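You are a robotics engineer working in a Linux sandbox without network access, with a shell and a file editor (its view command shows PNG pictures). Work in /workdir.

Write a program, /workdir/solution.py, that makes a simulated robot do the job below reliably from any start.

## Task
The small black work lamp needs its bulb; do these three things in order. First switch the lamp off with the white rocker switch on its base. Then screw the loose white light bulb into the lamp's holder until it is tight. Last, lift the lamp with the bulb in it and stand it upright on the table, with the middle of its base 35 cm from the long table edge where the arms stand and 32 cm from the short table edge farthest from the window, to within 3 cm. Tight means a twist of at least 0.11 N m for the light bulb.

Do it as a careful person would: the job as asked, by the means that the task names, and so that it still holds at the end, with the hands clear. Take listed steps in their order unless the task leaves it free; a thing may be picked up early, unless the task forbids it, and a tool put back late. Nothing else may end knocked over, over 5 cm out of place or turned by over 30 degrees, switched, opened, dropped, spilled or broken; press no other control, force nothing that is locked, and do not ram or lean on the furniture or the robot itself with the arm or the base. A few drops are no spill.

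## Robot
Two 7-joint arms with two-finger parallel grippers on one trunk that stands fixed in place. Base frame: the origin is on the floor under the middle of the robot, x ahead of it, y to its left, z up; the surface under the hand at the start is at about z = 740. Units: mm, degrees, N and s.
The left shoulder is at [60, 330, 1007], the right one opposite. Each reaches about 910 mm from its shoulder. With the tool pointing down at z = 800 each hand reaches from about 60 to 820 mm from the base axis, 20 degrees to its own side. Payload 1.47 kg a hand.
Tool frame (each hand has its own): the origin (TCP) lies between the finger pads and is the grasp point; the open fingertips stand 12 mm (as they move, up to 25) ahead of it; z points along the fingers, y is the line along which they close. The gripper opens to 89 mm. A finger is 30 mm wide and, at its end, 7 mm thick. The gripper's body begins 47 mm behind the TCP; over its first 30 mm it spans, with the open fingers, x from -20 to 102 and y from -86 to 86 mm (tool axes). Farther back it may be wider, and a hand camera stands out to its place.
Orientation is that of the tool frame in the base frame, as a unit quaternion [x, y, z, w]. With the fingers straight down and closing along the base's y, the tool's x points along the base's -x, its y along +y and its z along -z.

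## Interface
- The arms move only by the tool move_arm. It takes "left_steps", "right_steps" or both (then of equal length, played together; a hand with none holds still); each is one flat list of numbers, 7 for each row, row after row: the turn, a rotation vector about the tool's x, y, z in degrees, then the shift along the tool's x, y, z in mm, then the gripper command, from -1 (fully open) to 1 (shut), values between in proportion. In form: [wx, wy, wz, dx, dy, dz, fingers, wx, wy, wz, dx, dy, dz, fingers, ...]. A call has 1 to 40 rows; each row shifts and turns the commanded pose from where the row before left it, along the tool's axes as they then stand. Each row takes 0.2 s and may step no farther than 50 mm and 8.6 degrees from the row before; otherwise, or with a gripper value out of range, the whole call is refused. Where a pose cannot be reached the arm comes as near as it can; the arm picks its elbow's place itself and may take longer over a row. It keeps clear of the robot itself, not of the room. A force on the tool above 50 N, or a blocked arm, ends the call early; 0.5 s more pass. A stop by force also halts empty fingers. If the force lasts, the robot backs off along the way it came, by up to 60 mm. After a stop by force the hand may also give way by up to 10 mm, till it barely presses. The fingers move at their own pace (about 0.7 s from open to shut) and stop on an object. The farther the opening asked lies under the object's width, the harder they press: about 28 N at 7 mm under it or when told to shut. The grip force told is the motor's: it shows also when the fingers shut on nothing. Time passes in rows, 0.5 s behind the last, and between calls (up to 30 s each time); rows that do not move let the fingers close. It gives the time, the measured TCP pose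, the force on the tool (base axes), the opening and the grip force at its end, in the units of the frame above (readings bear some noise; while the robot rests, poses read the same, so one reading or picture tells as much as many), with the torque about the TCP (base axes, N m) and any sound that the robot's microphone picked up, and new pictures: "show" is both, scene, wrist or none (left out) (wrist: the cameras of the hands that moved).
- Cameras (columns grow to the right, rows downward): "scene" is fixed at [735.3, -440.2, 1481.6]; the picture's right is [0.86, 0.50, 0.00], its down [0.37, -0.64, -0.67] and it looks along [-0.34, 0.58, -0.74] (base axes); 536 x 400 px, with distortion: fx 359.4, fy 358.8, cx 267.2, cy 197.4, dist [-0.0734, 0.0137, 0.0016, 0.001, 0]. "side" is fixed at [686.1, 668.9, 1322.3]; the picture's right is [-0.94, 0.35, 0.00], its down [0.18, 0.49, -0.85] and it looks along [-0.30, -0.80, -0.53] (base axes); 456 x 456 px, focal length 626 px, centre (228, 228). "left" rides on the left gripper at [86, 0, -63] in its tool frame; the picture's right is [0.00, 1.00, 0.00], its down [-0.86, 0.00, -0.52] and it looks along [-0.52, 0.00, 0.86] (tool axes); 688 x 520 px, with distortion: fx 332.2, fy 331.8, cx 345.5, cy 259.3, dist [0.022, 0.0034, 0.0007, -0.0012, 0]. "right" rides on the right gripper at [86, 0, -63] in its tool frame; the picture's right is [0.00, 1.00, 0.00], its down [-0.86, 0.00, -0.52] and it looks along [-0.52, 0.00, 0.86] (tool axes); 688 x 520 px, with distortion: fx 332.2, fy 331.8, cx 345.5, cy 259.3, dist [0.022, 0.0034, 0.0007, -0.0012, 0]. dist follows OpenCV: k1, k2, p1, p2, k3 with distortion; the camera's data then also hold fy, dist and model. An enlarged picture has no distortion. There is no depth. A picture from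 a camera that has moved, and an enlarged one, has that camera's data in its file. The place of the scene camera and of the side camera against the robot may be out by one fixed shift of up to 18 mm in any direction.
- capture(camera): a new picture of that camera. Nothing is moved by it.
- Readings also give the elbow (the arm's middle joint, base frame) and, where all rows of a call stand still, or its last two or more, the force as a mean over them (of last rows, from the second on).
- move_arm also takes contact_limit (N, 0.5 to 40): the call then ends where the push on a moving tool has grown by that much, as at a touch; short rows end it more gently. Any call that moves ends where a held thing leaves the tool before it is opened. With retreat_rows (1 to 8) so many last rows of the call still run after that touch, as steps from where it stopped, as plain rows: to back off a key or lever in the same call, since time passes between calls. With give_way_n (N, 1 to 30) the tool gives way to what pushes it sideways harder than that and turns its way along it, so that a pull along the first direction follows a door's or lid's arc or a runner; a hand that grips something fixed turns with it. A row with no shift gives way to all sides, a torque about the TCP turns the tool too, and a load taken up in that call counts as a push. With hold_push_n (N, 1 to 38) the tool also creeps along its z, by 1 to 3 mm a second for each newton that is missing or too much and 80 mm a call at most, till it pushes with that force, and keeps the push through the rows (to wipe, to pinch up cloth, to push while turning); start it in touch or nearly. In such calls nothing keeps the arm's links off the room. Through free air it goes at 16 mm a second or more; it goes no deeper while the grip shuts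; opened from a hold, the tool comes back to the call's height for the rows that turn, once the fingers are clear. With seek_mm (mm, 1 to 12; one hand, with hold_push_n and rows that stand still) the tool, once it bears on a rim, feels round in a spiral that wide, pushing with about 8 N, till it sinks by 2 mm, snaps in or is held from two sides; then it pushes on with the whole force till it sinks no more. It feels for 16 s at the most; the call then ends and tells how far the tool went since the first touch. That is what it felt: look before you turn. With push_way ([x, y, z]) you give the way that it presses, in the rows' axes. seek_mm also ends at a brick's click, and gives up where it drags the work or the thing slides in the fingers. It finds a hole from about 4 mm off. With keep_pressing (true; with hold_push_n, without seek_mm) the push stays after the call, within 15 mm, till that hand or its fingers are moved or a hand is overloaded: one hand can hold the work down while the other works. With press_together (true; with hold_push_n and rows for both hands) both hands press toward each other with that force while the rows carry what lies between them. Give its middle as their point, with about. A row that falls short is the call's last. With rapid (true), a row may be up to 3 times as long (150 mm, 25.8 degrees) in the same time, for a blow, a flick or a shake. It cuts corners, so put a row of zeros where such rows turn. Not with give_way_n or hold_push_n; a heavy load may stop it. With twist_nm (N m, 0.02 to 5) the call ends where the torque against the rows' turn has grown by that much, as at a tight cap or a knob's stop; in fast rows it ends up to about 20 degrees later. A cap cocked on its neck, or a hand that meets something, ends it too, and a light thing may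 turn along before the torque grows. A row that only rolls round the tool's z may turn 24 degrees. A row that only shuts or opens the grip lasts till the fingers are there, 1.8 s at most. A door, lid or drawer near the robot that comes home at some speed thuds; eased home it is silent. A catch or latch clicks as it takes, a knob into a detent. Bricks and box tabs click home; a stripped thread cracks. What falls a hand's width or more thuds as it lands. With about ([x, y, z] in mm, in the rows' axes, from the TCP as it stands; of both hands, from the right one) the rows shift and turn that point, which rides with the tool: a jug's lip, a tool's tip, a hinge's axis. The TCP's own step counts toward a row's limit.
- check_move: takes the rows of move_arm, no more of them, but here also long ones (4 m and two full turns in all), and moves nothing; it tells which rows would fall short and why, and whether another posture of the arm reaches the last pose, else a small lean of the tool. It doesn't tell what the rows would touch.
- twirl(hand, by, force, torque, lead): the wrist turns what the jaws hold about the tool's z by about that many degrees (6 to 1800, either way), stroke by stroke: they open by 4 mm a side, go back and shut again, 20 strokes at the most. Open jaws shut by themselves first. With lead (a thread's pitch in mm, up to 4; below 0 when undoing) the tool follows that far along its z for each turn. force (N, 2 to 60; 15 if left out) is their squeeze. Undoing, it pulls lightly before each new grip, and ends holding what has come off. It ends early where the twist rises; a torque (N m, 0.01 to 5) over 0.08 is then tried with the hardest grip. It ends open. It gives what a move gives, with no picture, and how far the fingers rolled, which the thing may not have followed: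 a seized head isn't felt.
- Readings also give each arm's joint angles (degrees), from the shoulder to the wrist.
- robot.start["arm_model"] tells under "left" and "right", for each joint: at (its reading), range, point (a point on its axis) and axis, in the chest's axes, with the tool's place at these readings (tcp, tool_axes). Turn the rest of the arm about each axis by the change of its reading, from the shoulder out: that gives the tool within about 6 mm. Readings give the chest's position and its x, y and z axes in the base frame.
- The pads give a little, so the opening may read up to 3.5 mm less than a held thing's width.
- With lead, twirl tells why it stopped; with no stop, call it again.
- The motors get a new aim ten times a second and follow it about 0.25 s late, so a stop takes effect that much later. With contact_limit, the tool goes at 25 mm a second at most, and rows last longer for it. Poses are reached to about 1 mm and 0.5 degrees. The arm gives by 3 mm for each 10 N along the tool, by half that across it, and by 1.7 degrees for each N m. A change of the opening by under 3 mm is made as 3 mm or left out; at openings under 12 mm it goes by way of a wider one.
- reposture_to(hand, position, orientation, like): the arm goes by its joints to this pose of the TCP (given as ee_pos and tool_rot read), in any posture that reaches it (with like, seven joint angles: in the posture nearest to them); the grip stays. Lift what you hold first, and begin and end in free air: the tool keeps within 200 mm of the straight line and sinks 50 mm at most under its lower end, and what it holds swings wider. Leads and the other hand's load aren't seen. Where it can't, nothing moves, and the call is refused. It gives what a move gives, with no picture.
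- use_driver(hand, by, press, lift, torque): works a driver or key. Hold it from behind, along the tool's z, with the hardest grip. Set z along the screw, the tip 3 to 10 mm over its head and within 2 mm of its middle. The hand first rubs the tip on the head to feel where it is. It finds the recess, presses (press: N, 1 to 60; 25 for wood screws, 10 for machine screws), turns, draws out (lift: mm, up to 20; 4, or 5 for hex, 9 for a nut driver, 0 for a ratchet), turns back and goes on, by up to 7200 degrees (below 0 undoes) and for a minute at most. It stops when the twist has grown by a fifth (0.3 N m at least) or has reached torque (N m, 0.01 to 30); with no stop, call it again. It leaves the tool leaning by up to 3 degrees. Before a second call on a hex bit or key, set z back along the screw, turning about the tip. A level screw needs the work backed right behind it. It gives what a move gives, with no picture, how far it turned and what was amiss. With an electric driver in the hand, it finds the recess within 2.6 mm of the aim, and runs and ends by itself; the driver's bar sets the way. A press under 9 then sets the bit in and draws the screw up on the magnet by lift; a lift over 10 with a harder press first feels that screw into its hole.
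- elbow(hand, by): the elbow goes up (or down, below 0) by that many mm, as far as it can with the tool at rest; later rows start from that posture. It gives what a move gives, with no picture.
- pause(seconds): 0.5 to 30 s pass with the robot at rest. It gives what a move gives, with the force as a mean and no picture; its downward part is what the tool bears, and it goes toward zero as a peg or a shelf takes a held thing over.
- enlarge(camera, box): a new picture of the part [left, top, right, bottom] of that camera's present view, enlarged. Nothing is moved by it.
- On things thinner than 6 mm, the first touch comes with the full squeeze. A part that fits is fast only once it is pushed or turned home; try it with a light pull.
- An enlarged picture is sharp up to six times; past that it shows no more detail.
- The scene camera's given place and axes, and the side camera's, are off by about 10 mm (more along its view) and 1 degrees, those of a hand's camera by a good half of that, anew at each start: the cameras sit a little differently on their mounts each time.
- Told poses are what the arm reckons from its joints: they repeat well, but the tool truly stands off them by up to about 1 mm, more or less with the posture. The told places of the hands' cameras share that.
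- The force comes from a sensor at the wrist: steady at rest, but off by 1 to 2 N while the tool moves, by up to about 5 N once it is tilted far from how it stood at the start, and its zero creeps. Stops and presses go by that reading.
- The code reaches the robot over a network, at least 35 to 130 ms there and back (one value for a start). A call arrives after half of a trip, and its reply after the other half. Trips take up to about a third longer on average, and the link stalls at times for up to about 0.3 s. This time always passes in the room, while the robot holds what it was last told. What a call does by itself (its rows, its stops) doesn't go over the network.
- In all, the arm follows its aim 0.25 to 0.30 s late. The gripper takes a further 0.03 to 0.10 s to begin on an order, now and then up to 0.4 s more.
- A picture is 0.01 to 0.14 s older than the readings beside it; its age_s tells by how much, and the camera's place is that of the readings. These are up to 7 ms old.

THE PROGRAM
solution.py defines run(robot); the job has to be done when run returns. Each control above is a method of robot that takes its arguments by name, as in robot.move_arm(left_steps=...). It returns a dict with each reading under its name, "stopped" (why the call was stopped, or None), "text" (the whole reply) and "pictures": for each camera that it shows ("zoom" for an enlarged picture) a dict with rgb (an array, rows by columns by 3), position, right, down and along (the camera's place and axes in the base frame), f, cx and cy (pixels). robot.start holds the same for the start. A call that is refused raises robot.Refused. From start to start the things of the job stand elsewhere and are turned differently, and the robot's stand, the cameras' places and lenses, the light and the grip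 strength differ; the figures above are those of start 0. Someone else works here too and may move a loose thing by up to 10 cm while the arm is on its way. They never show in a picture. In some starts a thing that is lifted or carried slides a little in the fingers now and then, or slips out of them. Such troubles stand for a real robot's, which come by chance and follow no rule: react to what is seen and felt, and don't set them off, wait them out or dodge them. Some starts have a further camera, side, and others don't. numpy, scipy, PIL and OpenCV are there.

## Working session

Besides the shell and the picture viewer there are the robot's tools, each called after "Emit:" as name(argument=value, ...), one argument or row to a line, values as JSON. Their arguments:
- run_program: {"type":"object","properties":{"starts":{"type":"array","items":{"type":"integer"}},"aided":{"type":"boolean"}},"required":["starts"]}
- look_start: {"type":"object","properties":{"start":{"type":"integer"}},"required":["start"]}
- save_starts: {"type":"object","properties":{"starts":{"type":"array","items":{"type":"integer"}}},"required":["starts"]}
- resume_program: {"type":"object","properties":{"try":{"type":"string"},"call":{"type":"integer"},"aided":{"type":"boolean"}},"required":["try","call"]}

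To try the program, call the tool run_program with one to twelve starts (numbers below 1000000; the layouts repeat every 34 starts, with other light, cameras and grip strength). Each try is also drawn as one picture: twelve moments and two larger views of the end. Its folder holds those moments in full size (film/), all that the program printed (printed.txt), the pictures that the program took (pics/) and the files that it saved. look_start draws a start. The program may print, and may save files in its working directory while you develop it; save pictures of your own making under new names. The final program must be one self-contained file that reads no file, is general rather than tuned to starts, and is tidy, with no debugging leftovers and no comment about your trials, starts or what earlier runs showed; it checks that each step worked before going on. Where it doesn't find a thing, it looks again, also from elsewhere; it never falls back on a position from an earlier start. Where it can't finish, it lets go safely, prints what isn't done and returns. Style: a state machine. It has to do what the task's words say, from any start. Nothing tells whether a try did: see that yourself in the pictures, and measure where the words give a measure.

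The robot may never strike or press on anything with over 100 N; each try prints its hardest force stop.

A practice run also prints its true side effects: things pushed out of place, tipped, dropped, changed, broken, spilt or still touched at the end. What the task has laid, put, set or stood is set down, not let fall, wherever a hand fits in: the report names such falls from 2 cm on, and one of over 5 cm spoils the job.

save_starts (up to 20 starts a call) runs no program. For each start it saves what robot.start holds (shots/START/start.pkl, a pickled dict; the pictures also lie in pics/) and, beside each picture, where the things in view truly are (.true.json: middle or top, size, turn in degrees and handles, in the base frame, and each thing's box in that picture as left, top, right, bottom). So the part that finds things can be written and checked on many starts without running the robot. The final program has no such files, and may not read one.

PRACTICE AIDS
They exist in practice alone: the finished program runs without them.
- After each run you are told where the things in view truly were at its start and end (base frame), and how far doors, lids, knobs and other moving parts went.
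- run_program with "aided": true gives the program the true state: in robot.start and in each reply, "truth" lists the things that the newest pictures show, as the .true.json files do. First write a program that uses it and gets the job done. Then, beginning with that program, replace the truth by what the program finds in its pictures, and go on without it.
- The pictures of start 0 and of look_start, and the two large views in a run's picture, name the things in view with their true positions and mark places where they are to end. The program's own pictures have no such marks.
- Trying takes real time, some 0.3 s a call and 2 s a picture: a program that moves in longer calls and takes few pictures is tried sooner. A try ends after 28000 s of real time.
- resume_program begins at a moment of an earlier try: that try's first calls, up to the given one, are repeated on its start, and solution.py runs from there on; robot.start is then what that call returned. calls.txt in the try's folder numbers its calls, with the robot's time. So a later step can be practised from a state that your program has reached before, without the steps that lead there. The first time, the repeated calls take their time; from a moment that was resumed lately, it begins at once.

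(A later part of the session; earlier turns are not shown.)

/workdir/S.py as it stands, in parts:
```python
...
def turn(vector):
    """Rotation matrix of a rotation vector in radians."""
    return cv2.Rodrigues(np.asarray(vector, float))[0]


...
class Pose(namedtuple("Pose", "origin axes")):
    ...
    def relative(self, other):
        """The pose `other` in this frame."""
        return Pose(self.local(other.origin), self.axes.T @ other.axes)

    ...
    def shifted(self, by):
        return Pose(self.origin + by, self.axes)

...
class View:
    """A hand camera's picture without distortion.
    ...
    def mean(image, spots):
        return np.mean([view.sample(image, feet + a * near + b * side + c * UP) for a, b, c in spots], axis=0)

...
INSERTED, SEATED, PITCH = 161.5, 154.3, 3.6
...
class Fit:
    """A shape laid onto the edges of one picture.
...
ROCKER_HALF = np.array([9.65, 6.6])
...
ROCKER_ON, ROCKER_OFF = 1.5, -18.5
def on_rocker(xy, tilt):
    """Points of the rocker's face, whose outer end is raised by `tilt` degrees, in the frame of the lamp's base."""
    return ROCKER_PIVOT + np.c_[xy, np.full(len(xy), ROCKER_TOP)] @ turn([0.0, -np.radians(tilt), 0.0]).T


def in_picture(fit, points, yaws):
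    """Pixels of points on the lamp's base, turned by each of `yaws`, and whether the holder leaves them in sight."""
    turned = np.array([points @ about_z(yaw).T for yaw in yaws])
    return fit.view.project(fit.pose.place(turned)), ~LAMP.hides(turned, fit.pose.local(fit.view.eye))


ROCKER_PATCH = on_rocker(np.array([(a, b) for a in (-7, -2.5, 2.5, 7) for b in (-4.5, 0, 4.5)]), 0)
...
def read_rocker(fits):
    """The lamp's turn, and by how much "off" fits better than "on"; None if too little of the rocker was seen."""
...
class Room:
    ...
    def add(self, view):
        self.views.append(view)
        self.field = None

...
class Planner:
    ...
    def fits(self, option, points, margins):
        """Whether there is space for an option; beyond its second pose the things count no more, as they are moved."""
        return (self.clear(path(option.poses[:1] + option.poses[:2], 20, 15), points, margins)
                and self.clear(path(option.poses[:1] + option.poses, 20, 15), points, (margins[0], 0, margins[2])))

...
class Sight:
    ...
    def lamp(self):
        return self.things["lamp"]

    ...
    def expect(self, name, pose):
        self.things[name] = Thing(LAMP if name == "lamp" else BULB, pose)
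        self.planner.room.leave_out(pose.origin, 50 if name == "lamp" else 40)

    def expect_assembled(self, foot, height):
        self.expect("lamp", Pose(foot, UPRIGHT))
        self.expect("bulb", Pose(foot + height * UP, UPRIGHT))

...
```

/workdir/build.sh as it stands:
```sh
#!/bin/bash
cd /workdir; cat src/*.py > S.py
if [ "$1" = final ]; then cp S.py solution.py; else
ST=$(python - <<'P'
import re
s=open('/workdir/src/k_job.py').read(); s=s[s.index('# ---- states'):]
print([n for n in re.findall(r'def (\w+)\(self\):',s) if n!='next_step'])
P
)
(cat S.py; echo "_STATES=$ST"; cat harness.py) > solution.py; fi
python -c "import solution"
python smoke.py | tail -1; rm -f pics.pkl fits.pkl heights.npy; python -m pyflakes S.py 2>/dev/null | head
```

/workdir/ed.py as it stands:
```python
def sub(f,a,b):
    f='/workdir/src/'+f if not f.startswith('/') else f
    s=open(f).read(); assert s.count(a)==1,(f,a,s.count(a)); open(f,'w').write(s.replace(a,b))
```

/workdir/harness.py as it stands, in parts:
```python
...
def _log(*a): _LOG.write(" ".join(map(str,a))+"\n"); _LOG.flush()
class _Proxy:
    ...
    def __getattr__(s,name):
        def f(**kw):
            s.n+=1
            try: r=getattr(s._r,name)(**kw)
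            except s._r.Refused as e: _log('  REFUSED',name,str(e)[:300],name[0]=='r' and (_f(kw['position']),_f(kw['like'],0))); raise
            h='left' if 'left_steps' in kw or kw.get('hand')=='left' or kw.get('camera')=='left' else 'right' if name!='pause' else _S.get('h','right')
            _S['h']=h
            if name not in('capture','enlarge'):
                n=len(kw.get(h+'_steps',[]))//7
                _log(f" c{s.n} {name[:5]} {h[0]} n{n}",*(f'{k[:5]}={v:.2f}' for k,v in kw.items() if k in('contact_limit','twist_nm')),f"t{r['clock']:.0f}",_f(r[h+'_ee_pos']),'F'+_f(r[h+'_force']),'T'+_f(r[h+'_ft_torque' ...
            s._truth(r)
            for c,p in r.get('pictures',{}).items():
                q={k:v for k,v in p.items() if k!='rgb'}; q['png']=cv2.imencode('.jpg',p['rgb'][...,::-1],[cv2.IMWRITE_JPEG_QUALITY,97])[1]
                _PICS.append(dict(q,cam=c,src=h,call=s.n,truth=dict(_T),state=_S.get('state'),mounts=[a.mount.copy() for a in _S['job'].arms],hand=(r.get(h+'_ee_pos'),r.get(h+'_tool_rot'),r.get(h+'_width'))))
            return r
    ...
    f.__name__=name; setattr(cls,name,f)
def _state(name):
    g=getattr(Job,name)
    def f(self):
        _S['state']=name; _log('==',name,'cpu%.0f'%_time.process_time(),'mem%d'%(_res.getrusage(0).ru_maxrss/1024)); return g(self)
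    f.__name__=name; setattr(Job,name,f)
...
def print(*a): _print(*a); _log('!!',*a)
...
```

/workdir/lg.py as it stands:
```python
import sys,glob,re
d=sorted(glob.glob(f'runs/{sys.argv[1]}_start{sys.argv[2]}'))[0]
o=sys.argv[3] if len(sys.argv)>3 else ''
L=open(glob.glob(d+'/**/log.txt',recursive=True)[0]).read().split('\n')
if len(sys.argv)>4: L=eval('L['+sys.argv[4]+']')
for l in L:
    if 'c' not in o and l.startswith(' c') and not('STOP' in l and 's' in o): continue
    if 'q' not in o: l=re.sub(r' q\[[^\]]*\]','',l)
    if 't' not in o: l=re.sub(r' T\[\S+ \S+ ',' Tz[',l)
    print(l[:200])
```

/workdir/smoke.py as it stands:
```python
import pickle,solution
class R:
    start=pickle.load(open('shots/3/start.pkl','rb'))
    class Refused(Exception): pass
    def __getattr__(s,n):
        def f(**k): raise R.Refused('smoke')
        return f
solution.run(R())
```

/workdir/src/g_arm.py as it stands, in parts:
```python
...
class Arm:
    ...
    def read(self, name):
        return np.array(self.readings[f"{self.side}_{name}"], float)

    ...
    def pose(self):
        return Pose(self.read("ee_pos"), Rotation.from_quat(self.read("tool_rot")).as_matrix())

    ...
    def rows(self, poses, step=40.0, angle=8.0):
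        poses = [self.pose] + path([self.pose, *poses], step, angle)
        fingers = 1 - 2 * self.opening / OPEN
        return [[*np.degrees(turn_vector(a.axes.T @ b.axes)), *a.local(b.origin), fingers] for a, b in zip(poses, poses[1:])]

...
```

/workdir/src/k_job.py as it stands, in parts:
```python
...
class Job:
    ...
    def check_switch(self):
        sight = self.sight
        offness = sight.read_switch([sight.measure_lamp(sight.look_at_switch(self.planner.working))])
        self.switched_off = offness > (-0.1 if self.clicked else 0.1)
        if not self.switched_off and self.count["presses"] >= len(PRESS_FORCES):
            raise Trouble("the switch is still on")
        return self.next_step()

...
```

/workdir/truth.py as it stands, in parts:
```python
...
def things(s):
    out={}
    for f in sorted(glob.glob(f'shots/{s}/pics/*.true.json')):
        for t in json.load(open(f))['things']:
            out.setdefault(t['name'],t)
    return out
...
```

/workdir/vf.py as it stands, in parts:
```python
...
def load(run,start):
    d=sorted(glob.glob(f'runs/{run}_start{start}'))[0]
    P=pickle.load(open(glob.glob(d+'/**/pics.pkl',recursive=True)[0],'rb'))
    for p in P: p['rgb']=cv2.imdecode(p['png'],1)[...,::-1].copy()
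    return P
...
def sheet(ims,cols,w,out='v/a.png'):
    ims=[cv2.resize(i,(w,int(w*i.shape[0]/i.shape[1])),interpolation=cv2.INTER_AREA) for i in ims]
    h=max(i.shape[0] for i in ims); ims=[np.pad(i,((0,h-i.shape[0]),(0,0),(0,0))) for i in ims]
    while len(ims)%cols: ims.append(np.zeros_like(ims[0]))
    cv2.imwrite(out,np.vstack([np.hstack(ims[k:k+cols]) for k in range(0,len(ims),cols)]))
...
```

```bash
cd /workdir && cat > rk.py <<'P'
# re-evaluate rocker readings of a run: python rk.py RUN START
import sys,glob,pickle; from S import *; from vf import load,sheet
class NoHand:
    def hides(s,p,e): return np.zeros(len(p),bool)
def fits_of(run,start):
    P=load(run,start); F=pickle.load(open(glob.glob(f'runs/{run}_start{start}/fits.pkl')[0],'rb')); out=[]
    for f in F:
        if f['shape']=='L' and f['state'] in('study_lamp','check_switch','inspect_lamp'):
            p=P[f['pic']]; v=View(p,np.zeros(6),NoHand()); v.camera=lambda m=None,c=f['cam']:c
            fit=Fit.__new__(Fit); fit.view=v; fit.relative=Pose(*f['rel']); fit.scale=v.f/np.linalg.norm(fit.relative.origin); fit.rgb=p['rgb']; fit.state=f['state']; out.append(fit)
    return out
if __name__=='__main__':
    fs=fits_of(*sys.argv[1:3]); ims=[]
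    yaw=read_rocker(fs[:4])[0]; print(read_rocker(fs[:4]))
    for f in fs[:5]:
        print(f.state,read_rocker([f]))
        c=in_picture(f,ROCKER_PATCH,[yaw])[0][0].mean(0); r=20*f.scale; k=240/(2*r)
        M=np.array([[k,0,120-k*c[0]],[0,k,120-k*c[1]]]); im=cv2.warpAffine(f.rgb[...,::-1],M,(240,240),flags=cv2.INTER_CUBIC); raw=im.copy()
        co=np.array([(1,1),(-1,1),(-1,-1),(1,-1)])*ROCKER_HALF
        for t,col in((ROCKER_ON,(0,0,255)),(ROCKER_OFF,(0,255,0))):
            uv=in_picture(f,on_rocker(co,t),[yaw])[0][0]@M[:,:2].T+M[:,2]; cv2.polylines(im,[(uv*16).astype(np.int32)],True,col,1,cv2.LINE_AA,4)
        ims.append(np.vstack([raw,im]))
    sheet(ims,5,240)
P
python rk.py 022 210
```

```text
(np.float64(225.0), np.float32(0.40242624))
study_lamp (np.float64(227.0), np.float32(0.1090821))
study_lamp (np.float64(224.0), np.float32(0.12070501))
study_lamp (np.float64(226.0), np.float32(0.108260036))
study_lamp (np.float64(224.0), np.float32(0.1336841))
check_switch (np.float64(226.0), np.float32(0.32523167))
```

View /workdir/v/a.png

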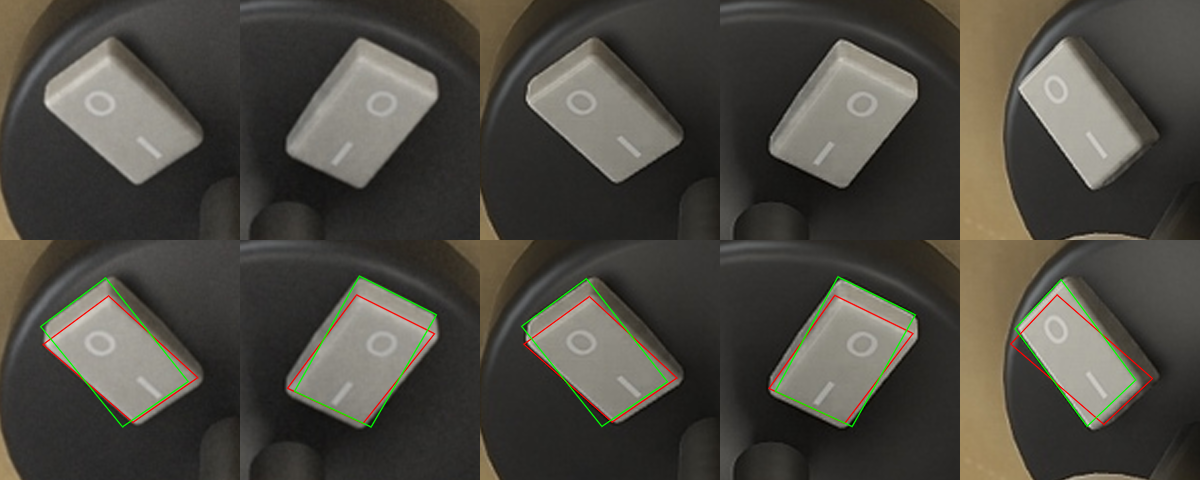

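```bash
cd /workdir && python - <<'P'
from ed import sub
sub('k_job.py','''        self.switched_off = offness > (-0.1 if self.clicked else 0.1)
''','''        self.switched_off = offness > (-0.1 if self.clicked else max(0.3 - 0.1 * self.count["presses"], 0.0))
''')
s=open('harness.py').read()
s=s.replace("            try: r=getattr(s._r,name)(**kw)\n","            try: r=_inject(s._r,name,kw) or getattr(s._r,name)(**kw)\n")
s=s.replace("_S['state']=name; _log(","_S['state']=name; _fake(self,name); _log(")
s=s.replace("def _state(name):",'''import os as _os
try: _MODE=int(_os.getcwd().split('start')[-1])//1000
except ValueError: _MODE=0
_DONE=set()
def _once(k):
    if k in _DONE: return False
    _DONE.add(k); _log('!! INJECT',k); return True
def _inject(r,name,kw):
    st=_S.get('state'); j=_S.get('job')
    if name!='move_arm' or not j or not j.arm: return
    key=j.arm.side+'_steps'; rows=kw.get(key)
    if not rows: return
    n={(1,'pick_bulb'):1,(2,'insert_bulb'):3,(9,'pick_bulb'):3,(5,'lift_lamp'):5,(6,'carry_lamp'):6}.get((_MODE,st))
    if n and (j.held_bulb or j.held_lamp) and len(rows)>=7*n and _once('slip'):
        r.move_arm(**{key:rows[:7*n]}); r.move_arm(**{key:[0]*6+[-0.9]}); out=r.move_arm(**{key:[0]*6+[1.0]})
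        out['stopped']='injected: the held thing left the tool'; return out
    if _MODE==7 and st=='insert_bulb' and kw.get('contact_limit')==6 and _once('miss'):
        r.move_arm(**{key:[0,0,0,0,9,0,1.0]})
def _fake(j,name):
    def sh(what,v):
        for w in what: j.planner.things[w].pose=j.planner.things[w].pose.shifted(np.r_[v,0]); j.planner.things[w].sightings=[]
    if _MODE==3 and name=='press_switch' and _once('lamp moved'): j.sight.expect('lamp',j.sight.lamp.pose.shifted(np.array([-50,30,0])))
    if _MODE==3 and name=='pick_bulb' and _once('bulb moved'): sh(['bulb'],[-40,-30])
    if _MODE==4 and name=='insert_bulb' and _once('slide'):
        o,a=j.held_bulb; j.held_bulb=Pose(o+[5,0,-8],turn([0,0.25,0])@a); j.sight.expect('lamp',j.sight.lamp.pose.shifted(np.array([-45,-25,0])))
    if _MODE==8 and name=='reach_bulb' and _once('moved1'): j.sight.expect_assembled(j.foot+[-30,-25,0],INSERTED)
    if _MODE==8 and name=='lift_lamp' and _once('moved2'): j.sight.expect_assembled(j.foot+[-60,10,0],SEATED)
def _state(name):''')
open('harness.py','w').write(s)
P
./build.sh; python -c "print([(s,s%34) for s in (1023,2009,3001,4005,5010,6006,7002,9000)])"
```

```text
Not done: switching the lamp off, screwing the bulb in, standing the lamp at its place.
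[(1023, 3), (2009, 3), (3001, 9), (4005, 27), (5010, 12), (6006, 22), (7002, 32), (9000, 24)]
```

Emit:
run_program(
  starts=[1023,2009,3001,4005,5010,6006,7002,9000],
  aided=true,
)

```text
start 1023: the program ran to its end; ended at 588 s after 271 calls; force stops 0; side effects: bulb tipped; picture: runs/024_start1023/film.png
truly, at the start (base frame, mm): lamp switch middle [577.0, 79.0, 758.0], turned to 10.0 degrees (shut -10.0, open 10.0); work lamp middle [599.0, 89.0, 790.0], turned -70.0 degrees; table corner top [630.0, -70.0, 740.0], turned -90.0 degrees; light bulb middle [600.0, -50.0, 792.0], turned -90.0 degrees; memory stick middle [627.0, -140.0, 744.0], turned -10.0 degrees; lamp plug middle [630.0, 234.0, 806.0], turned 0.0 degrees; memory stick middle [635.0, -171.0, 744.0], turned -1.0 degrees; memory stick middle [627.0, -201.0, 744.0], turned 8.0 degrees; lamp cord middle [557.0, 195.0, 746.0]; fan speed button middle [817.0, -64.0, 1073.0], slid to -0.0 (shut 0.0, open 2.0); reset button middle [822.0, -87.0, 1074.0], slid to -0.0 (shut 0.0, open 2.0); power button middle [821.0, -33.0, 1073.0], slid to -0.0 (shut 0.0, open 2.0); tester switch middle [662.0, -355.0, 771.0], turned to -10.0 degrees (shut -10.0, open 10.0); speed dial middle [664.0, -404.0, 777.0], turned to 0.0 degrees (shut 0.0, open 270.0); fan tester middle [675.0, -402.0, 758.0], turned -90.0 degrees
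truly, at the end (base frame, mm): lamp switch middle [576.0, 79.0, 758.0], turned to -10.0 degrees (shut -10.0, open 10.0); work lamp middle [599.0, 89.0, 790.0], turned -70.0 degrees; table corner top [630.0, -70.0, 740.0], turned -90.0 degrees; front spare board slot left latch middle [583.0, -610.0, 796.0], turned to 35.0 degrees (shut 0.0, open 35.0); rear spare board slot left latch middle [597.0, -615.0, 797.0], turned to 0.0 degrees (shut 0.0, open 35.0); speed dial middle [664.0, -404.0, 777.0], turned to 0.0 degrees (shut 0.0, open 270.0); processor middle [600.0, -515.0, 746.0], turned -82.0 degrees; chip tray middle [600.0, -515.0, 743.0], turned -82.0 degrees; tester switch middle [662.0, -355.0, 771.0], turned to -10.0 degrees (shut -10.0, open 10.0); block battery middle [675.0, -452.0, 753.0], turned -90.0 degrees; lamp plug middle [630.0, 234.0, 806.0], turned 0.0 degrees; fan tester middle [675.0, -402.0, 758.0], turned -90.0 degrees; memory module middle [597.0, -685.0, 804.0], turned -90.0 degrees; coin cell clip middle [663.0, -631.0, 793.0], turned to 0.0 degrees (shut 0.0, open 35.0); coin cell middle [675.0, -631.0, 790.0], turned -90.0 degrees; lamp cord middle [557.0, 195.0, 746.0]
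truly, parts that move: lamp switch turns from -10 (shut) to 10 (open) degrees: 10 at the start, -10 to 10 on the way, -10 at the end; fan speed button slides from 0 (shut) to 2 (open) mm: -0 at the start, -0 to -0 on the way, -0 at the end; reset button slides from 0 (shut) to 2 (open) mm: -0 at the start, -0 to -0 on the way, -0 at the end; power button slides from 0 (shut) to 2 (open) mm: -0 at the start, -0 to -0 on the way, -0 at the end; tester switch turns from -10 (shut) to 10 (open) degrees: -10 at the start, -10 to -10 on the way, -10 at the end; speed dial turns from 0 (shut) to 270 (open) degrees: 0 at the start, 0 to 0 on the way, 0 at the end; bit case lid turns from 0 (shut) to 150 (open) degrees: -0 at the start, -0 to -0 on the way, -0 at the end; front spare board slot left latch turns from 0 (shut) to 35 (open) degrees: 35 at the start, 35 to 35 on the way, 35 at the end
pick_bulb: the right hand did not get there (injected: the held thing left the tool)
insert_bulb: the bulb is not where it was expected
insert_bulb: the bulb is not where it was expected
insert_bulb: the bulb is not where it was expected
insert_bulb: the bulb is not where it was expected
insert_bulb: the bulb is not where it was expected
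insert_bulb: the bulb is not where it was expected
insert_bulb: the bulb is not where it was expected
insert_bulb: the bulb is not where it was expected
insert_bulb: the bulb is not where it was expected
Not done: screwing the bulb in, standing the lamp at its place.

start 2009: the program ran to its end; ended at 435 s after 217 calls; force stops 0; side effects: none; picture: runs/024_start2009/film.png
truly, at the start (base frame, mm): lamp switch middle [577.0, 79.0, 758.0], turned to 10.0 degrees (shut -10.0, open 10.0); work lamp middle [599.0, 89.0, 790.0], turned -70.0 degrees; table corner top [630.0, -70.0, 740.0], turned -90.0 degrees; light bulb middle [600.0, -50.0, 792.0], turned -90.0 degrees; memory stick middle [627.0, -140.0, 744.0], turned -10.0 degrees; memory stick middle [627.0, -201.0, 744.0], turned 8.0 degrees; memory stick middle [635.0, -171.0, 744.0], turned -1.0 degrees; fan speed button middle [817.0, -64.0, 1073.0], slid to -0.0 (shut 0.0, open 2.0); reset button middle [822.0, -87.0, 1074.0], slid to -0.0 (shut 0.0, open 2.0); power button middle [821.0, -33.0, 1073.0], slid to -0.0 (shut 0.0, open 2.0); tester switch middle [662.0, -355.0, 771.0], turned to -10.0 degrees (shut -10.0, open 10.0); lamp plug middle [630.0, 234.0, 806.0], turned 0.0 degrees; lamp cord middle [557.0, 195.0, 746.0]; speed dial middle [664.0, -404.0, 777.0], turned to 0.0 degrees (shut 0.0, open 270.0)
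truly, at the end (base frame, mm): lamp switch middle [602.0, -38.0, 758.0], turned to -10.0 degrees (shut -10.0, open 10.0); work lamp middle [627.0, -35.0, 790.0], turned -89.0 degrees; table corner top [630.0, -70.0, 740.0], turned -90.0 degrees; front spare board slot left latch middle [583.0, -610.0, 796.0], turned to 35.0 degrees (shut 0.0, open 35.0); rear spare board slot left latch middle [597.0, -615.0, 797.0], turned to 0.0 degrees (shut 0.0, open 35.0); speed dial middle [664.0, -404.0, 777.0], turned to 0.0 degrees (shut 0.0, open 270.0); processor middle [600.0, -515.0, 746.0], turned -82.0 degrees; chip tray middle [600.0, -515.0, 743.0], turned -82.0 degrees; tester switch middle [662.0, -355.0, 771.0], turned to -10.0 degrees (shut -10.0, open 10.0); lamp plug middle [630.0, 234.0, 806.0], turned 0.0 degrees; block battery middle [675.0, -452.0, 753.0], turned -90.0 degrees; fan tester middle [675.0, -402.0, 758.0], turned -90.0 degrees; memory module middle [597.0, -685.0, 804.0], turned -90.0 degrees; coin cell clip middle [663.0, -631.0, 793.0], turned to 0.0 degrees (shut 0.0, open 35.0); coin cell middle [675.0, -631.0, 790.0], turned -90.0 degrees; socket plate middle [650.0, -685.0, 792.0], turned to -0.0 degrees (shut 0.0, open 110.0)
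truly, parts that move: lamp switch turns from -10 (shut) to 10 (open) degrees: 10 at the start, -10 to 10 on the way, -10 at the end; fan speed button slides from 0 (shut) to 2 (open) mm: -0 at the start, -0 to -0 on the way, -0 at the end; reset button slides from 0 (shut) to 2 (open) mm: -0 at the start, -0 to -0 on the way, -0 at the end; power button slides from 0 (shut) to 2 (open) mm: -0 at the start, -0 to -0 on the way, -0 at the end; tester switch turns from -10 (shut) to 10 (open) degrees: -10 at the start, -10 to -10 on the way, -10 at the end; speed dial turns from 0 (shut) to 270 (open) degrees: 0 at the start, 0 to 0 on the way, 0 at the end; bit case lid turns from 0 (shut) to 150 (open) degrees: -0 at the start, -0 to -0 on the way, -0 at the end; socket plate turns from 0 (shut) to 110 (open) degrees: -0 at the start, -0 to -0 on the way, -0 at the end
insert_bulb: the right hand did not get there (injected: the held thing left the tool)
The job is done.

start 3001: the program ran to its end; ended at 664 s after 343 calls; force stops 0; side effects: none; picture: runs/024_start3001/film.png
truly, at the start (base frame, mm): lamp switch middle [645.0, 1.0, 758.0], turned to 10.0 degrees (shut -10.0, open 10.0); work lamp middle [643.0, 26.0, 790.0], turned 0.0 degrees; table corner top [580.0, -70.0, 740.0], turned -90.0 degrees; light bulb middle [550.0, -50.0, 792.0], turned -90.0 degrees; lamp plug middle [580.0, 234.0, 806.0], turned 0.0 degrees; memory stick middle [577.0, -140.0, 744.0], turned -10.0 degrees; memory stick middle [577.0, -201.0, 744.0], turned 8.0 degrees; memory stick middle [585.0, -171.0, 744.0], turned -1.0 degrees; reset button middle [772.0, -87.0, 1074.0], slid to -0.0 (shut 0.0, open 2.0); fan speed button middle [767.0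, -64.0, 1073.0], slid to -0.0 (shut 0.0, open 2.0); power button middle [771.0, -33.0, 1073.0], slid to -0.0 (shut 0.0, open 2.0); lamp cord middle [554.0, 105.0, 746.0]; tester switch middle [612.0, -355.0, 771.0], turned to -10.0 degrees (shut -10.0, open 10.0); front radiator screw middle [828.0, -182.0, 989.0], turned to 720.0 degrees (shut 720.0, open 0.0); speed dial middle [614.0, -404.0, 777.0], turned to 0.0 degrees (shut 0.0, open 270.0); fan tester middle [625.0, -402.0, 758.0], turned -90.0 degrees
truly, at the end (base frame, mm): lamp switch middle [555.0, -38.0, 758.0], turned to -10.0 degrees (shut -10.0, open 10.0); work lamp middle [579.0, -34.0, 790.0], turned -87.0 degrees; table corner top [580.0, -70.0, 740.0], turned -90.0 degrees; speed dial middle [614.0, -404.0, 777.0], turned to 0.0 degrees (shut 0.0, open 270.0); tester switch middle [612.0, -355.0, 771.0], turned to -10.0 degrees (shut -10.0, open 10.0); lamp plug middle [580.0, 234.0, 806.0], turned 0.0 degrees; fan tester middle [625.0, -402.0, 758.0], turned -90.0 degrees; memory module middle [547.0, -685.0, 804.0], turned -90.0 degrees; spare mainboard middle [605.0, -685.0, 803.0], turned -90.0 degrees; mainboard box middle [605.0, -685.0, 762.0], turned -90.0 degrees; memory stick middle [577.0, -201.0, 744.0], turned 8.0 degrees; front spare board slot right latch middle [533.0, -760.0, 796.0], turned to 35.0 degrees (shut 0.0, open 35.0); bit case lid middle [699.0, 236.0, 759.0], turned to -0.0 degrees (shut 0.0, open 150.0); memory stick middle [585.0, -171.0, 744.0], turned -1.0 degrees; bit case middle [698.0, 236.0, 748.0], turned -50.0 degrees; lamp cord middle [531.0, 127.0, 746.0]
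truly, parts that move: lamp switch turns from -10 (shut) to 10 (open) degrees: 10 at the start, -10 to 10 on the way, -10 at the end; reset button slides from 0 (shut) to 2 (open) mm: -0 at the start, -0 to -0 on the way, -0 at the end; fan speed button slides from 0 (shut) to 2 (open) mm: -0 at the start, -0 to -0 on the way, -0 at the end; power button slides from 0 (shut) to 2 (open) mm: -0 at the start, -0 to -0 on the way, -0 at the end; tester switch turns from -10 (shut) to 10 (open) degrees: -10 at the start, -10 to -10 on the way, -10 at the end; front radiator screw turns from 720 (shut) to 0 (open) degrees: 720 at the start, 720 to 720 on the way, 720 at the end; speed dial turns from 0 (shut) to 270 (open) degrees: 0 at the start, 0 to 0 on the way, 0 at the end; bit case lid turns from 0 (shut) to 150 (open) degrees: -0 at the start, -0 to -0 on the way, -0 at the end
press_switch: the lamp is not where it was expected
pick_bulb: the bulb is not where it was expected
insert_bulb: the bulb is not where it was expected
The job is done.

start 4005: the program ran to its end; ended at 585 s after 272 calls; force stops 0; side effects: bulb tipped; picture: runs/024_start4005/film.png
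truly, at the start (base frame, mm): lamp switch middle [539.0, 155.0, 758.0], turned to 10.0 degrees (shut -10.0, open 10.0); work lamp middle [544.0, 131.0, 790.0], turned -173.0 degrees; table corner top [530.0, -70.0, 740.0], turned -90.0 degrees; fan speed button middle [717.0, -64.0, 1073.0], slid to -0.0 (shut 0.0, open 2.0); light bulb middle [500.0, -50.0, 792.0], turned -90.0 degrees; reset button middle [722.0, -87.0, 1074.0], slid to -0.0 (shut 0.0, open 2.0); power button middle [721.0, -33.0, 1073.0], slid to -0.0 (shut 0.0, open 2.0); lamp plug middle [530.0, 234.0, 806.0], turned 0.0 degrees; memory stick middle [527.0, -140.0, 744.0], turned -10.0 degrees; lamp cord middle [520.0, 181.0, 746.0]; memory stick middle [535.0, -171.0, 744.0], turned -1.0 degrees; memory stick middle [527.0, -201.0, 744.0], turned 8.0 degrees
truly, at the end (base frame, mm): lamp switch middle [539.0, 155.0, 758.0], turned to -10.0 degrees (shut -10.0, open 10.0); work lamp middle [544.0, 131.0, 790.0], turned -173.0 degrees; table corner top [530.0, -70.0, 740.0], turned -90.0 degrees; speed dial middle [564.0, -404.0, 777.0], turned to 0.0 degrees (shut 0.0, open 270.0); tester switch middle [562.0, -355.0, 771.0], turned to -10.0 degrees (shut -10.0, open 10.0); front spare board slot left latch middle [483.0, -610.0, 796.0], turned to 35.0 degrees (shut 0.0, open 35.0); rear spare board slot left latch middle [497.0, -615.0, 797.0], turned to 0.0 degrees (shut 0.0, open 35.0); processor middle [500.0, -515.0, 746.0], turned -82.0 degrees; block battery middle [575.0, -452.0, 753.0], turned -90.0 degrees; chip tray middle [500.0, -515.0, 743.0], turned -82.0 degrees; fan tester middle [575.0, -402.0, 758.0], turned -90.0 degrees; lamp plug middle [530.0, 234.0, 806.0],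 turned 0.0 degrees; coin cell clip middle [563.0, -631.0, 793.0], turned to 0.0 degrees (shut 0.0, open 35.0); coin cell middle [575.0, -631.0, 790.0], turned -90.0 degrees; memory module middle [497.0, -685.0, 804.0], turned -90.0 degrees; socket plate middle [550.0, -685.0, 792.0], turned to -0.0 degrees (shut 0.0, open 110.0)
truly, parts that move: lamp switch turns from -10 (shut) to 10 (open) degrees: 10 at the start, -10 to 10 on the way, -10 at the end; fan speed button slides from 0 (shut) to 2 (open) mm: -0 at the start, -0 to -0 on the way, -0 at the end; reset button slides from 0 (shut) to 2 (open) mm: -0 at the start, -0 to -0 on the way, -0 at the end; power button slides from 0 (shut) to 2 (open) mm: -0 at the start, -0 to -0 on the way, -0 at the end; tester switch turns from -10 (shut) to 10 (open) degrees: -10 at the start, -10 to -10 on the way, -10 at the end; bit case lid turns from 0 (shut) to 150 (open) degrees: -0 at the start, -0 to -0 on the way, -0 at the end; speed dial turns from 0 (shut) to 270 (open) degrees: 0 at the start, 0 to 0 on the way, 0 at the end; socket plate turns from 0 (shut) to 110 (open) degrees: -0 at the start, -0 to -0 on the way, -0 at the end
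insert_bulb: the bulb is not where it was expected
insert_bulb: the bulb is not where it was expected
insert_bulb: the bulb is not where it was expected
insert_bulb: the bulb is not where it was expected
insert_bulb: the bulb is not where it was expected
insert_bulb: the bulb is not where it was expected
insert_bulb: the bulb is not where it was expected
insert_bulb: the bulb is not where it was expected
insert_bulb: the bulb is not where it was expected
insert_bulb: the bulb is not where it was expected
Not done: screwing the bulb in, standing the lamp at its place.

start 5010: the program ran to its end; ended at 549 s after 341 calls; force stops 0; side effects: none; picture: runs/024_start5010/film.png
truly, at the start (base frame, mm): lamp switch middle [604.0, 27.0, 758.0], turned to 10.0 degrees (shut -10.0, open 10.0); work lamp middle [628.0, 30.0, 790.0], turned -89.0 degrees; table corner top [580.0, -70.0, 740.0], turned -90.0 degrees; light bulb middle [550.0, -50.0, 792.0], turned -90.0 degrees; lamp plug middle [580.0, 234.0, 806.0], turned 0.0 degrees; lamp cord middle [544.0, 152.0, 746.0]; reset button middle [772.0, -87.0, 1074.0], slid to -0.0 (shut 0.0, open 2.0); fan speed button middle [767.0, -63.0, 1073.0], slid to -0.0 (shut 0.0, open 2.0); memory stick middle [577.0, -140.0, 744.0], turned -10.0 degrees; memory stick middle [577.0, -201.0, 744.0], turned 8.0 degrees; power button middle [771.0, -33.0, 1073.0], slid to -0.0 (shut 0.0, open 2.0); memory stick middle [585.0, -170.0, 744.0], turned -1.0 degrees
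truly, at the end (base frame, mm): lamp switch middle [554.0, -37.0, 758.0], turned to -10.0 degrees (shut -10.0, open 10.0); work lamp middle [579.0, -35.0, 790.0], turned -89.0 degrees; table corner top [580.0, -70.0, 740.0], turned -90.0 degrees; speed dial middle [614.0, -404.0, 777.0], turned to 0.0 degrees (shut 0.0, open 270.0); front spare board slot left latch middle [533.0, -610.0, 796.0], turned to 35.0 degrees (shut 0.0, open 35.0); rear spare board slot left latch middle [547.0, -615.0, 797.0], turned to 0.0 degrees (shut 0.0, open 35.0); processor middle [550.0, -515.0, 746.0], turned -82.0 degrees; tester switch middle [612.0, -355.0, 771.0], turned to -10.0 degrees (shut -10.0, open 10.0); chip tray middle [550.0, -515.0, 743.0], turned -82.0 degrees; block battery middle [625.0, -451.0, 753.0], turned -90.0 degrees; fan tester middle [625.0, -402.0, 758.0], turned -90.0 degrees; lamp plug middle [580.0, 234.0, 806.0], turned 0.0 degrees; coin cell clip middle [613.0, -631.0, 793.0], turned to 0.0 degrees (shut 0.0, open 35.0); memory module middle [547.0, -685.0, 804.0], turned -90.0 degrees; coin cell middle [625.0, -631.0, 790.0], turned -90.0 degrees; socket plate middle [600.0, -685.0, 792.0], turned to -0.0 degrees (shut 0.0, open 110.0)
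truly, parts that move: lamp switch turns from -10 (shut) to 10 (open) degrees: 10 at the start, -10 to 10 on the way, -10 at the end; reset button slides from 0 (shut) to 2 (open) mm: -0 at the start, -0 to -0 on the way, -0 at the end; fan speed button slides from 0 (shut) to 2 (open) mm: -0 at the start, -0 to -0 on the way, -0 at the end; power button slides from 0 (shut) to 2 (open) mm: -0 at the start, -0 to -0 on the way, -0 at the end; bit case lid turns from 0 (shut) to 150 (open) degrees: -0 at the start, -0 to -0 on the way, -0 at the end; front radiator screw turns from 720 (shut) to 0 (open) degrees: 720 at the start, 720 to 720 on the way, 720 at the end; tester switch turns from -10 (shut) to 10 (open) degrees: -10 at the start, -10 to -10 on the way, -10 at the end; speed dial turns from 0 (shut) to 270 (open) degrees: 0 at the start, 0 to 0 on the way, 0 at the end
lift_lamp: the right hand did not get there (injected: the held thing left the tool)
The job is done.

start 6006: the program ran to its end; ended at 794 s after 423 calls; force stops 0; side effects: none; picture: runs/024_start6006/film.png
truly, at the start (base frame, mm): lamp switch middle [627.0, 24.0, 758.0], turned to 10.0 degrees (shut -10.0, open 10.0); work lamp middle [638.0, 2.0, 790.0], turned -159.0 degrees; table corner top [580.0, -120.0, 740.0], turned -90.0 degrees; lamp plug middle [580.0, 184.0, 806.0], turned 0.0 degrees; lamp cord middle [596.0, 94.0, 746.0]; light bulb middle [550.0, -100.0, 792.0], turned -90.0 degrees; power button middle [771.0, -83.0, 1073.0], slid to -0.0 (shut 0.0, open 2.0); bit case lid middle [698.0, 186.0, 759.0], turned to -0.0 degrees (shut 0.0, open 150.0); fan speed button middle [767.0, -113.0, 1073.0], slid to -0.0 (shut 0.0, open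 2.0); bit case middle [698.0, 186.0, 748.0], turned -50.0 degrees; reset button middle [772.0, -137.0, 1074.0], slid to -0.0 (shut 0.0, open 2.0); memory stick middle [577.0, -190.0, 744.0], turned -10.0 degrees; memory stick middle [585.0, -220.0, 744.0], turned -1.0 degrees; memory stick middle [577.0, -251.0, 744.0], turned 8.0 degrees
truly, at the end (base frame, mm): lamp switch middle [602.0, -46.0, 766.0], turned to -10.0 degrees (shut -10.0, open 10.0); work lamp middle [580.0, -28.0, 796.0], turned 38.0 degrees; table corner top [580.0, -120.0, 740.0], turned -90.0 degrees; speed dial middle [614.0, -454.0, 777.0], turned to 0.0 degrees (shut 0.0, open 270.0); tester switch middle [612.0, -405.0, 771.0], turned to -10.0 degrees (shut -10.0, open 10.0); fan tester middle [625.0, -452.0, 758.0], turned -90.0 degrees; processor middle [550.0, -565.0, 746.0], turned -82.0 degrees; block battery middle [625.0, -501.0, 753.0], turned -90.0 degrees; chip tray middle [550.0, -565.0, 743.0], turned -82.0 degrees; front spare board slot left latch middle [533.0, -660.0, 796.0], turned to 35.0 degrees (shut 0.0, open 35.0); rear spare board slot left latch middle [547.0, -665.0, 797.0], turned to 0.0 degrees (shut 0.0, open 35.0); lamp plug middle [580.0, 184.0, 806.0], turned 0.0 degrees; memory stick middle [577.0, -251.0, 744.0], turned 8.0 degrees; coin cell clip middle [613.0, -681.0, 793.0], turned to 0.0 degrees (shut 0.0, open 35.0); coin cell middle [625.0, -681.0, 790.0], turned -90.0 degrees; memory module middle [547.0, -735.0, 804.0], turned -90.0 degrees
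truly, parts that move: lamp switch turns from -10 (shut) to 10 (open) degrees: 10 at the start, -10 to 10 on the way, -10 at the end; power button slides from 0 (shut) to 2 (open) mm: -0 at the start, -0 to -0 on the way, -0 at the end; bit case lid turns from 0 (shut) to 150 (open) degrees: -0 at the start, -0 to -0 on the way, -0 at the end; fan speed button slides from 0 (shut) to 2 (open) mm: -0 at the start, -0 to -0 on the way, -0 at the end; reset button slides from 0 (shut) to 2 (open) mm: -0 at the start, -0 to -0 on the way, -0 at the end; front radiator screw turns from 720 (shut) to 0 (open) degrees: 720 at the start, 720 to 720 on the way, 720 at the end; tester switch turns from -10 (shut) to 10 (open) degrees: -10 at the start, -10 to -10 on the way, -10 at the end; front radiator rotor turns from 0 (shut) to 360 (open) degrees: -0 at the start, -0 to -0 on the way, -0 at the end
carry_lamp: the lamp was held back on its way
carry_lamp: the lamp slid in the fingers
carry_lamp: the lamp was held back on its way
inspect_lamp: the lamp is not where it was expected
study_lamp: the lamp is not where it was expected
study_lamp: the lamp is not where it was expected
study_lamp: the lamp is not where it was expected
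study_lamp: the lamp is not where it was expected
study_lamp: the lamp is not where it was expected
study_lamp: the lamp is not where it was expected
Not done: standing the lamp at its place.

start 7002: the program ran to its end; ended at 587 s after 351 calls; force stops 0; side effects: none; picture: runs/024_start7002/film.png
truly, at the start (base frame, mm): lamp switch middle [628.0, -10.0, 758.0], turned to 10.0 degrees (shut -10.0, open 10.0); work lamp middle [646.0, -27.0, 790.0], turned -137.0 degrees; table corner top [580.0, -70.0, 740.0], turned -90.0 degrees; lamp plug middle [580.0, 234.0, 806.0], turned 0.0 degrees; lamp cord middle [593.0, 118.0, 746.0]; light bulb middle [550.0, -50.0, 792.0], turned -90.0 degrees; bit case lid middle [698.0, 236.0, 759.0], turned to -0.0 degrees (shut 0.0, open 150.0); bit case middle [698.0, 236.0, 748.0], turned -50.0 degrees; power button middle [771.0, -33.0, 1073.0], slid to -0.0 (shut 0.0, open 2.0); fan speed button middle [767.0, -63.0, 1073.0], slid to -0.0 (shut 0.0, open 2.0); reset button middle [772.0, -87.0, 1074.0], slid to -0.0 (shut 0.0, open 2.0); memory stick middle [577.0, -140.0, 744.0], turned -10.0 degrees; memory stick middle [577.0, -201.0, 744.0], turned 8.0 degrees; memory stick middle [585.0, -170.0, 744.0], turned -1.0 degrees; cable tie middle [765.0, 211.0, 742.0], turned -90.0 degrees
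truly, at the end (base frame, mm): lamp switch middle [563.0, -19.0, 758.0], turned to -10.0 degrees (shut -10.0, open 10.0); work lamp middle [581.0, -35.0, 790.0], turned -136.0 degrees; table corner top [580.0, -70.0, 740.0], turned -90.0 degrees; speed dial middle [614.0, -404.0, 777.0], turned to 0.0 degrees (shut 0.0, open 270.0); processor middle [550.0, -515.0, 746.0], turned -82.0 degrees; tester switch middle [612.0, -355.0, 771.0], turned to -10.0 degrees (shut -10.0, open 10.0); chip tray middle [550.0, -515.0, 743.0], turned -82.0 degrees; block battery middle [625.0, -451.0, 753.0], turned -90.0 degrees; fan tester middle [625.0, -402.0, 758.0], turned -90.0 degrees; lamp plug middle [580.0, 234.0, 806.0], turned 0.0 degrees; memory module middle [547.0, -685.0, 804.0], turned -90.0 degrees; coin cell middle [625.0, -631.0, 790.0], turned -90.0 degrees; socket plate middle [600.0, -685.0, 792.0], turned to -0.0 degrees (shut 0.0, open 110.0); spare mainboard middle [605.0, -685.0, 803.0], turned -90.0 degrees; lever catch middle [579.0, -723.0, 795.0], slid to 0.0 (shut 0.0, open 8.0); socket lever middle [598.0, -717.0, 792.0], turned to -0.0 degrees (shut 0.0, open 110.0)
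truly, parts that move: lamp switch turns from -10 (shut) to 10 (open) degrees: 10 at the start, -10 to 10 on the way, -10 at the end; bit case lid turns from 0 (shut) to 150 (open) degrees: -0 at the start, -0 to -0 on the way, -0 at the end; power button slides from 0 (shut) to 2 (open) mm: -0 at the start, -0 to -0 on the way, -0 at the end; fan speed button slides from 0 (shut) to 2 (open) mm: -0 at the start, -0 to -0 on the way, -0 at the end; reset button slides from 0 (shut) to 2 (open) mm: -0 at the start, -0 to -0 on the way, -0 at the end; tester switch turns from -10 (shut) to 10 (open) degrees: -10 at the start, -10 to -10 on the way, -10 at the end; speed dial turns from 0 (shut) to 270 (open) degrees: 0 at the start, 0 to 0 on the way, 0 at the end; front radiator rotor turns from 0 (shut) to 360 (open) degrees: -0 at the start, -0 to -0 on the way, -0 at the end
insert_bulb: the cap did not go into the holder
The job is done.

start 9000: the program ran to its end; ended at 442 s after 228 calls; force stops 0; side effects: none; picture: runs/024_start9000/film.png
truly, at the start (base frame, mm): lamp switch middle [550.0, 104.0, 758.0], turned to 10.0 degrees (shut -10.0, open 10.0); work lamp middle [574.0, 97.0, 790.0], turned -111.0 degrees; table corner top [630.0, -70.0, 740.0], turned -90.0 degrees; light bulb middle [600.0, -50.0, 792.0], turned -90.0 degrees; lamp plug middle [630.0, 234.0, 806.0], turned 0.0 degrees; lamp cord middle [566.0, 216.0, 747.0]
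truly, at the end (base frame, mm): lamp switch middle [608.0, -22.0, 758.0], turned to -10.0 degrees (shut -10.0, open 10.0); work lamp middle [630.0, -34.0, 790.0], turned -124.0 degrees; table corner top [630.0, -70.0, 740.0], turned -90.0 degrees; front spare board slot left latch middle [583.0, -610.0, 796.0], turned to 35.0 degrees (shut 0.0, open 35.0); rear spare board slot left latch middle [597.0, -615.0, 797.0], turned to 0.0 degrees (shut 0.0, open 35.0); speed dial middle [664.0, -404.0, 777.0], turned to 0.0 degrees (shut 0.0, open 270.0); processor middle [600.0, -515.0, 746.0], turned -82.0 degrees; chip tray middle [600.0, -515.0, 743.0], turned -82.0 degrees; tester switch middle [662.0, -355.0, 771.0], turned to -10.0 degrees (shut -10.0, open 10.0); block battery middle [675.0, -451.0, 753.0], turned -90.0 degrees; lamp plug middle [630.0, 234.0, 806.0], turned 0.0 degrees; fan tester middle [675.0, -402.0, 758.0], turned -90.0 degrees; memory module middle [597.0, -685.0, 804.0], turned -90.0 degrees; coin cell clip middle [663.0, -631.0, 793.0], turned to 0.0 degrees (shut 0.0, open 35.0); coin cell middle [675.0, -631.0, 790.0], turned -90.0 degrees; socket plate middle [650.0, -685.0, 792.0], turned to -0.0 degrees (shut 0.0, open 110.0)
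truly, parts that move: lamp switch turns from -10 (shut) to 10 (open) degrees: 10 at the start, -10 to 10 on the way, -10 at the end; power button slides from 0 (shut) to 2 (open) mm: -0 at the start, -0 to -0 on the way, -0 at the end; fan speed button slides from 0 (shut) to 2 (open) mm: -0 at the start, -0 to -0 on the way, -0 at the end; bit case lid turns from 0 (shut) to 150 (open) degrees: -0 at the start, -0 to -0 on the way, -0 at the end; reset button slides from 0 (shut) to 2 (open) mm: -0 at the start, -0 to -0 on the way, -0 at the end; tester switch turns from -10 (shut) to 10 (open) degrees: -10 at the start, -10 to -10 on the way, -10 at the end; speed dial turns from 0 (shut) to 270 (open) degrees: 0 at the start, 0 to 0 on the way, 0 at the end; socket plate turns from 0 (shut) to 110 (open) degrees: -0 at the start, -0 to -0 on the way, -0 at the end
pick_bulb: the right hand did not get there (injected: the held thing left the tool)
The job is done.
```

```bash
cd /workdir; python dg.py 024 | grep -v '!!'; python lg.py 024 1023 s | awk '/== pick_bulb/{p=1} p' | grep -v "option.*lean\(15\|8\|25\|5\|14\|22\) side\(180\|360\)" | head -60
```

```text
024 1023(L3) str0/ relNone H[] walkNone/None tilt0 unw -43 -42 -42 -42 -42 -42 -42 -42 -42 -42 car0 rock -0.84 0.32 0.77 0.73 0.77 0.76 0.77 0.79 0.77 0.75 0.76 like .87 .36 .95 .77 low insB0.31 preL0.85 F7
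024 2009(L3) str6/722 rel718.0 H153.7 walk3/-5.0 tilt0 unw -42 -43 car1 rock -0.68 0.27 1.45 0.21 0.23 like .84 .37 .94 .83 low stuL0.72 carL0.73 F11
024 3001(L9) str12/722 rel718.0 H153.6 walk3/-4.0 tilt1 unw -112 -113 -112 -111 car1 rock -0.39 -0.50 0.45 1.45 0.69 0.35 0.15 like .81 .19 .96 .76 low picB0.13 preL0.21 F10
024 4005(L27) str0/ relNone H[] walkNone/None tilt0 unw 60 60 60 60 60 60 60 60 60 60 car0 rock -0.73 0.35 0.46 0.46 0.47 0.41 0.44 0.50 0.42 0.50 0.46 like .88 .23 .98 .80 low insB0.38 stuL0.86 F6
024 5010(L12) str18/726 rel719.0 H154.0 walk3/-7.0 tilt1 unw -24 car1 rock -0.97 0.15 0.19 0.26 0.19 like .78 .21 .96 .76 low lifB0.58 lifL0.7 F10
024 6006(L22) str12/719 rel716.0 H152.5 walk0/0.0 tilt9 unw 47 car5 rock -1.42 0.37 0.28 0.29 0.28 0.47 0.37 like .92 .34 .97 .84 low carL0.42 insL0.43 F9
024 7002(L32) str18/721 rel718.0 H154.2 walk3/-5.0 tilt1 unw 26 25 car1 rock -1.96 0.29 0.65 0.31 0.28 like .68 .19 .96 .77 low lifL0.64 lifB0.64 F9
024 9000(L24) str7/733 rel720.0 H153.6 walk5/-12.0 tilt1 unw -1 -1 car1 rock -1.42 0.33 1.16 0.25 0.25 like .82 .39 .95 .80 low carL0.7 insL0.74 F10
== pick_bulb cpu26 mem326
  option right lean20 side240 cam240 None gaps [112 10 55] cpu27
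  fit BULB [600.3 -50.1 817.5] ax[-0.0 -0.0] sup0.93/120 pic 19
!! INJECT slip
 c56 move_ r n7 t112 [600.5 -49.8 835.5] F[0.3 -0.4 -0.1] Tz[0.030] w53.6 STOP injected: the held thing left the tool
!! pick_bulb: the right hand did not get there (injected: the held thing left the tool)
== recover cpu27 mem348
  TRUTH light bulb [432.0, -137.0, 1007.0] yaw -92.0 tilt 0
  TRUTH light bulb [464.0, -433.0, 1010.0] yaw -135.0 tilt 10
== survey cpu27 mem348
  place [596.0 88.0 740.0] 0.87
  place [568.0 244.0 740.0] 0.29
== study_lamp cpu34 mem364
  option left lean9 side185 cam185 None gaps [117 72 154] cpu35
  fit LAMP [599.0 89.2 739.6] ax[-0.1 0.0] sup0.90/204 pic 27
  obs lamp [598.7 89.2 740.0] mount [4.6 -0.5 9.1]
  option left lean9 side255 cam255 None gaps [122 72 154] cpu38
  fit LAMP [599.2 89.0 740.1] ax[-0.2 -0.2] sup0.95/203 pic 29
  obs lamp [599.0 89.1 740.0] mount [4.5 -0.4 9.2]
  rocker [200.00 0.77]
  goal [631.4 -35.1 740.0] unwind -42
== insert_bulb cpu40 mem372
  fit BULB [447.8 -456.3 1039.7] ax[-17.6 -2.8] sup0.33/111 pic 30
!! insert_bulb: the bulb is not where it was expected
== recover cpu44 mem372
== survey cpu45 mem377
  place [596.0 88.0 740.0] 0.85
  place [568.0 236.0 740.0] 0.30
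== study_lamp cpu54 mem377
  option left lean9 side185 cam185 None gaps [117 72 154] cpu56
  fit LAMP [599.2 89.2 740.0] ax[-0.1 0.0] sup0.87/204 pic 38
  obs lamp [599.1 89.2 740.0] mount [4.5 -0.4 9.2]
  option left lean9 side255 cam255 None gaps [122 72 154] cpu58
  fit LAMP [599.3 89.3 740.1] ax[-0.1 -0.1] sup0.94/202 pic 40
  obs lamp [599.2 89.3 740.0] mount [4.4 -0.3 9.2]
  rocker [200.00 0.73]
  goal [631.4 -35.1 740.0] unwind -42
== insert_bulb cpu60 mem377
  fit BULB [444.2 -436.8 1041.8] ax[-15.1 -6.6] sup0.43/111 pic 41
!! insert_bulb: the bulb is not where it was expected
== recover cpu62 mem377
== survey cpu64 mem383
  place [596.0 88.0 740.0] 0.87
  place [568.0 244.0 740.0] 0.30
== study_lamp cpu71 mem389
  option left lean9 side185 cam185 None gaps [117 72 154] cpu72
  fit LAMP [599.1 89.1 739.7] ax[-0.1 0.0] sup0.90/204 pic 49
  obs lamp [598.9 89.1 740.0] mount [4.4 -0.3 9.2]
  option left lean9 side255 cam255 None gaps [118 72 154] cpu74
  fit LAMP [599.1 89.1 740.2] ax[-0.1 -0.1] sup0.94/203 pic 51
  obs lamp [599.0 89.1 740.0] mount [4.4 -0.3 9.2]
  rocker [200.00 0.77]
  goal [631.4 -35.1 740.0] unwind -42
== insert_bulb cpu76 mem389
  fit BULB [448.6 -458.1 1039.2] ax[-15.9 -4.5] sup0.35/110 pic 52
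!! insert_bulb: the bulb is not where it was expected
== recover cpu79 mem389
  TRUTH light bulb [464.0, -434.0, 1010.0] yaw -135.0 tilt 11
== survey cpu81 mem398
  place [596.0 88.0 740.0] 0.85
```

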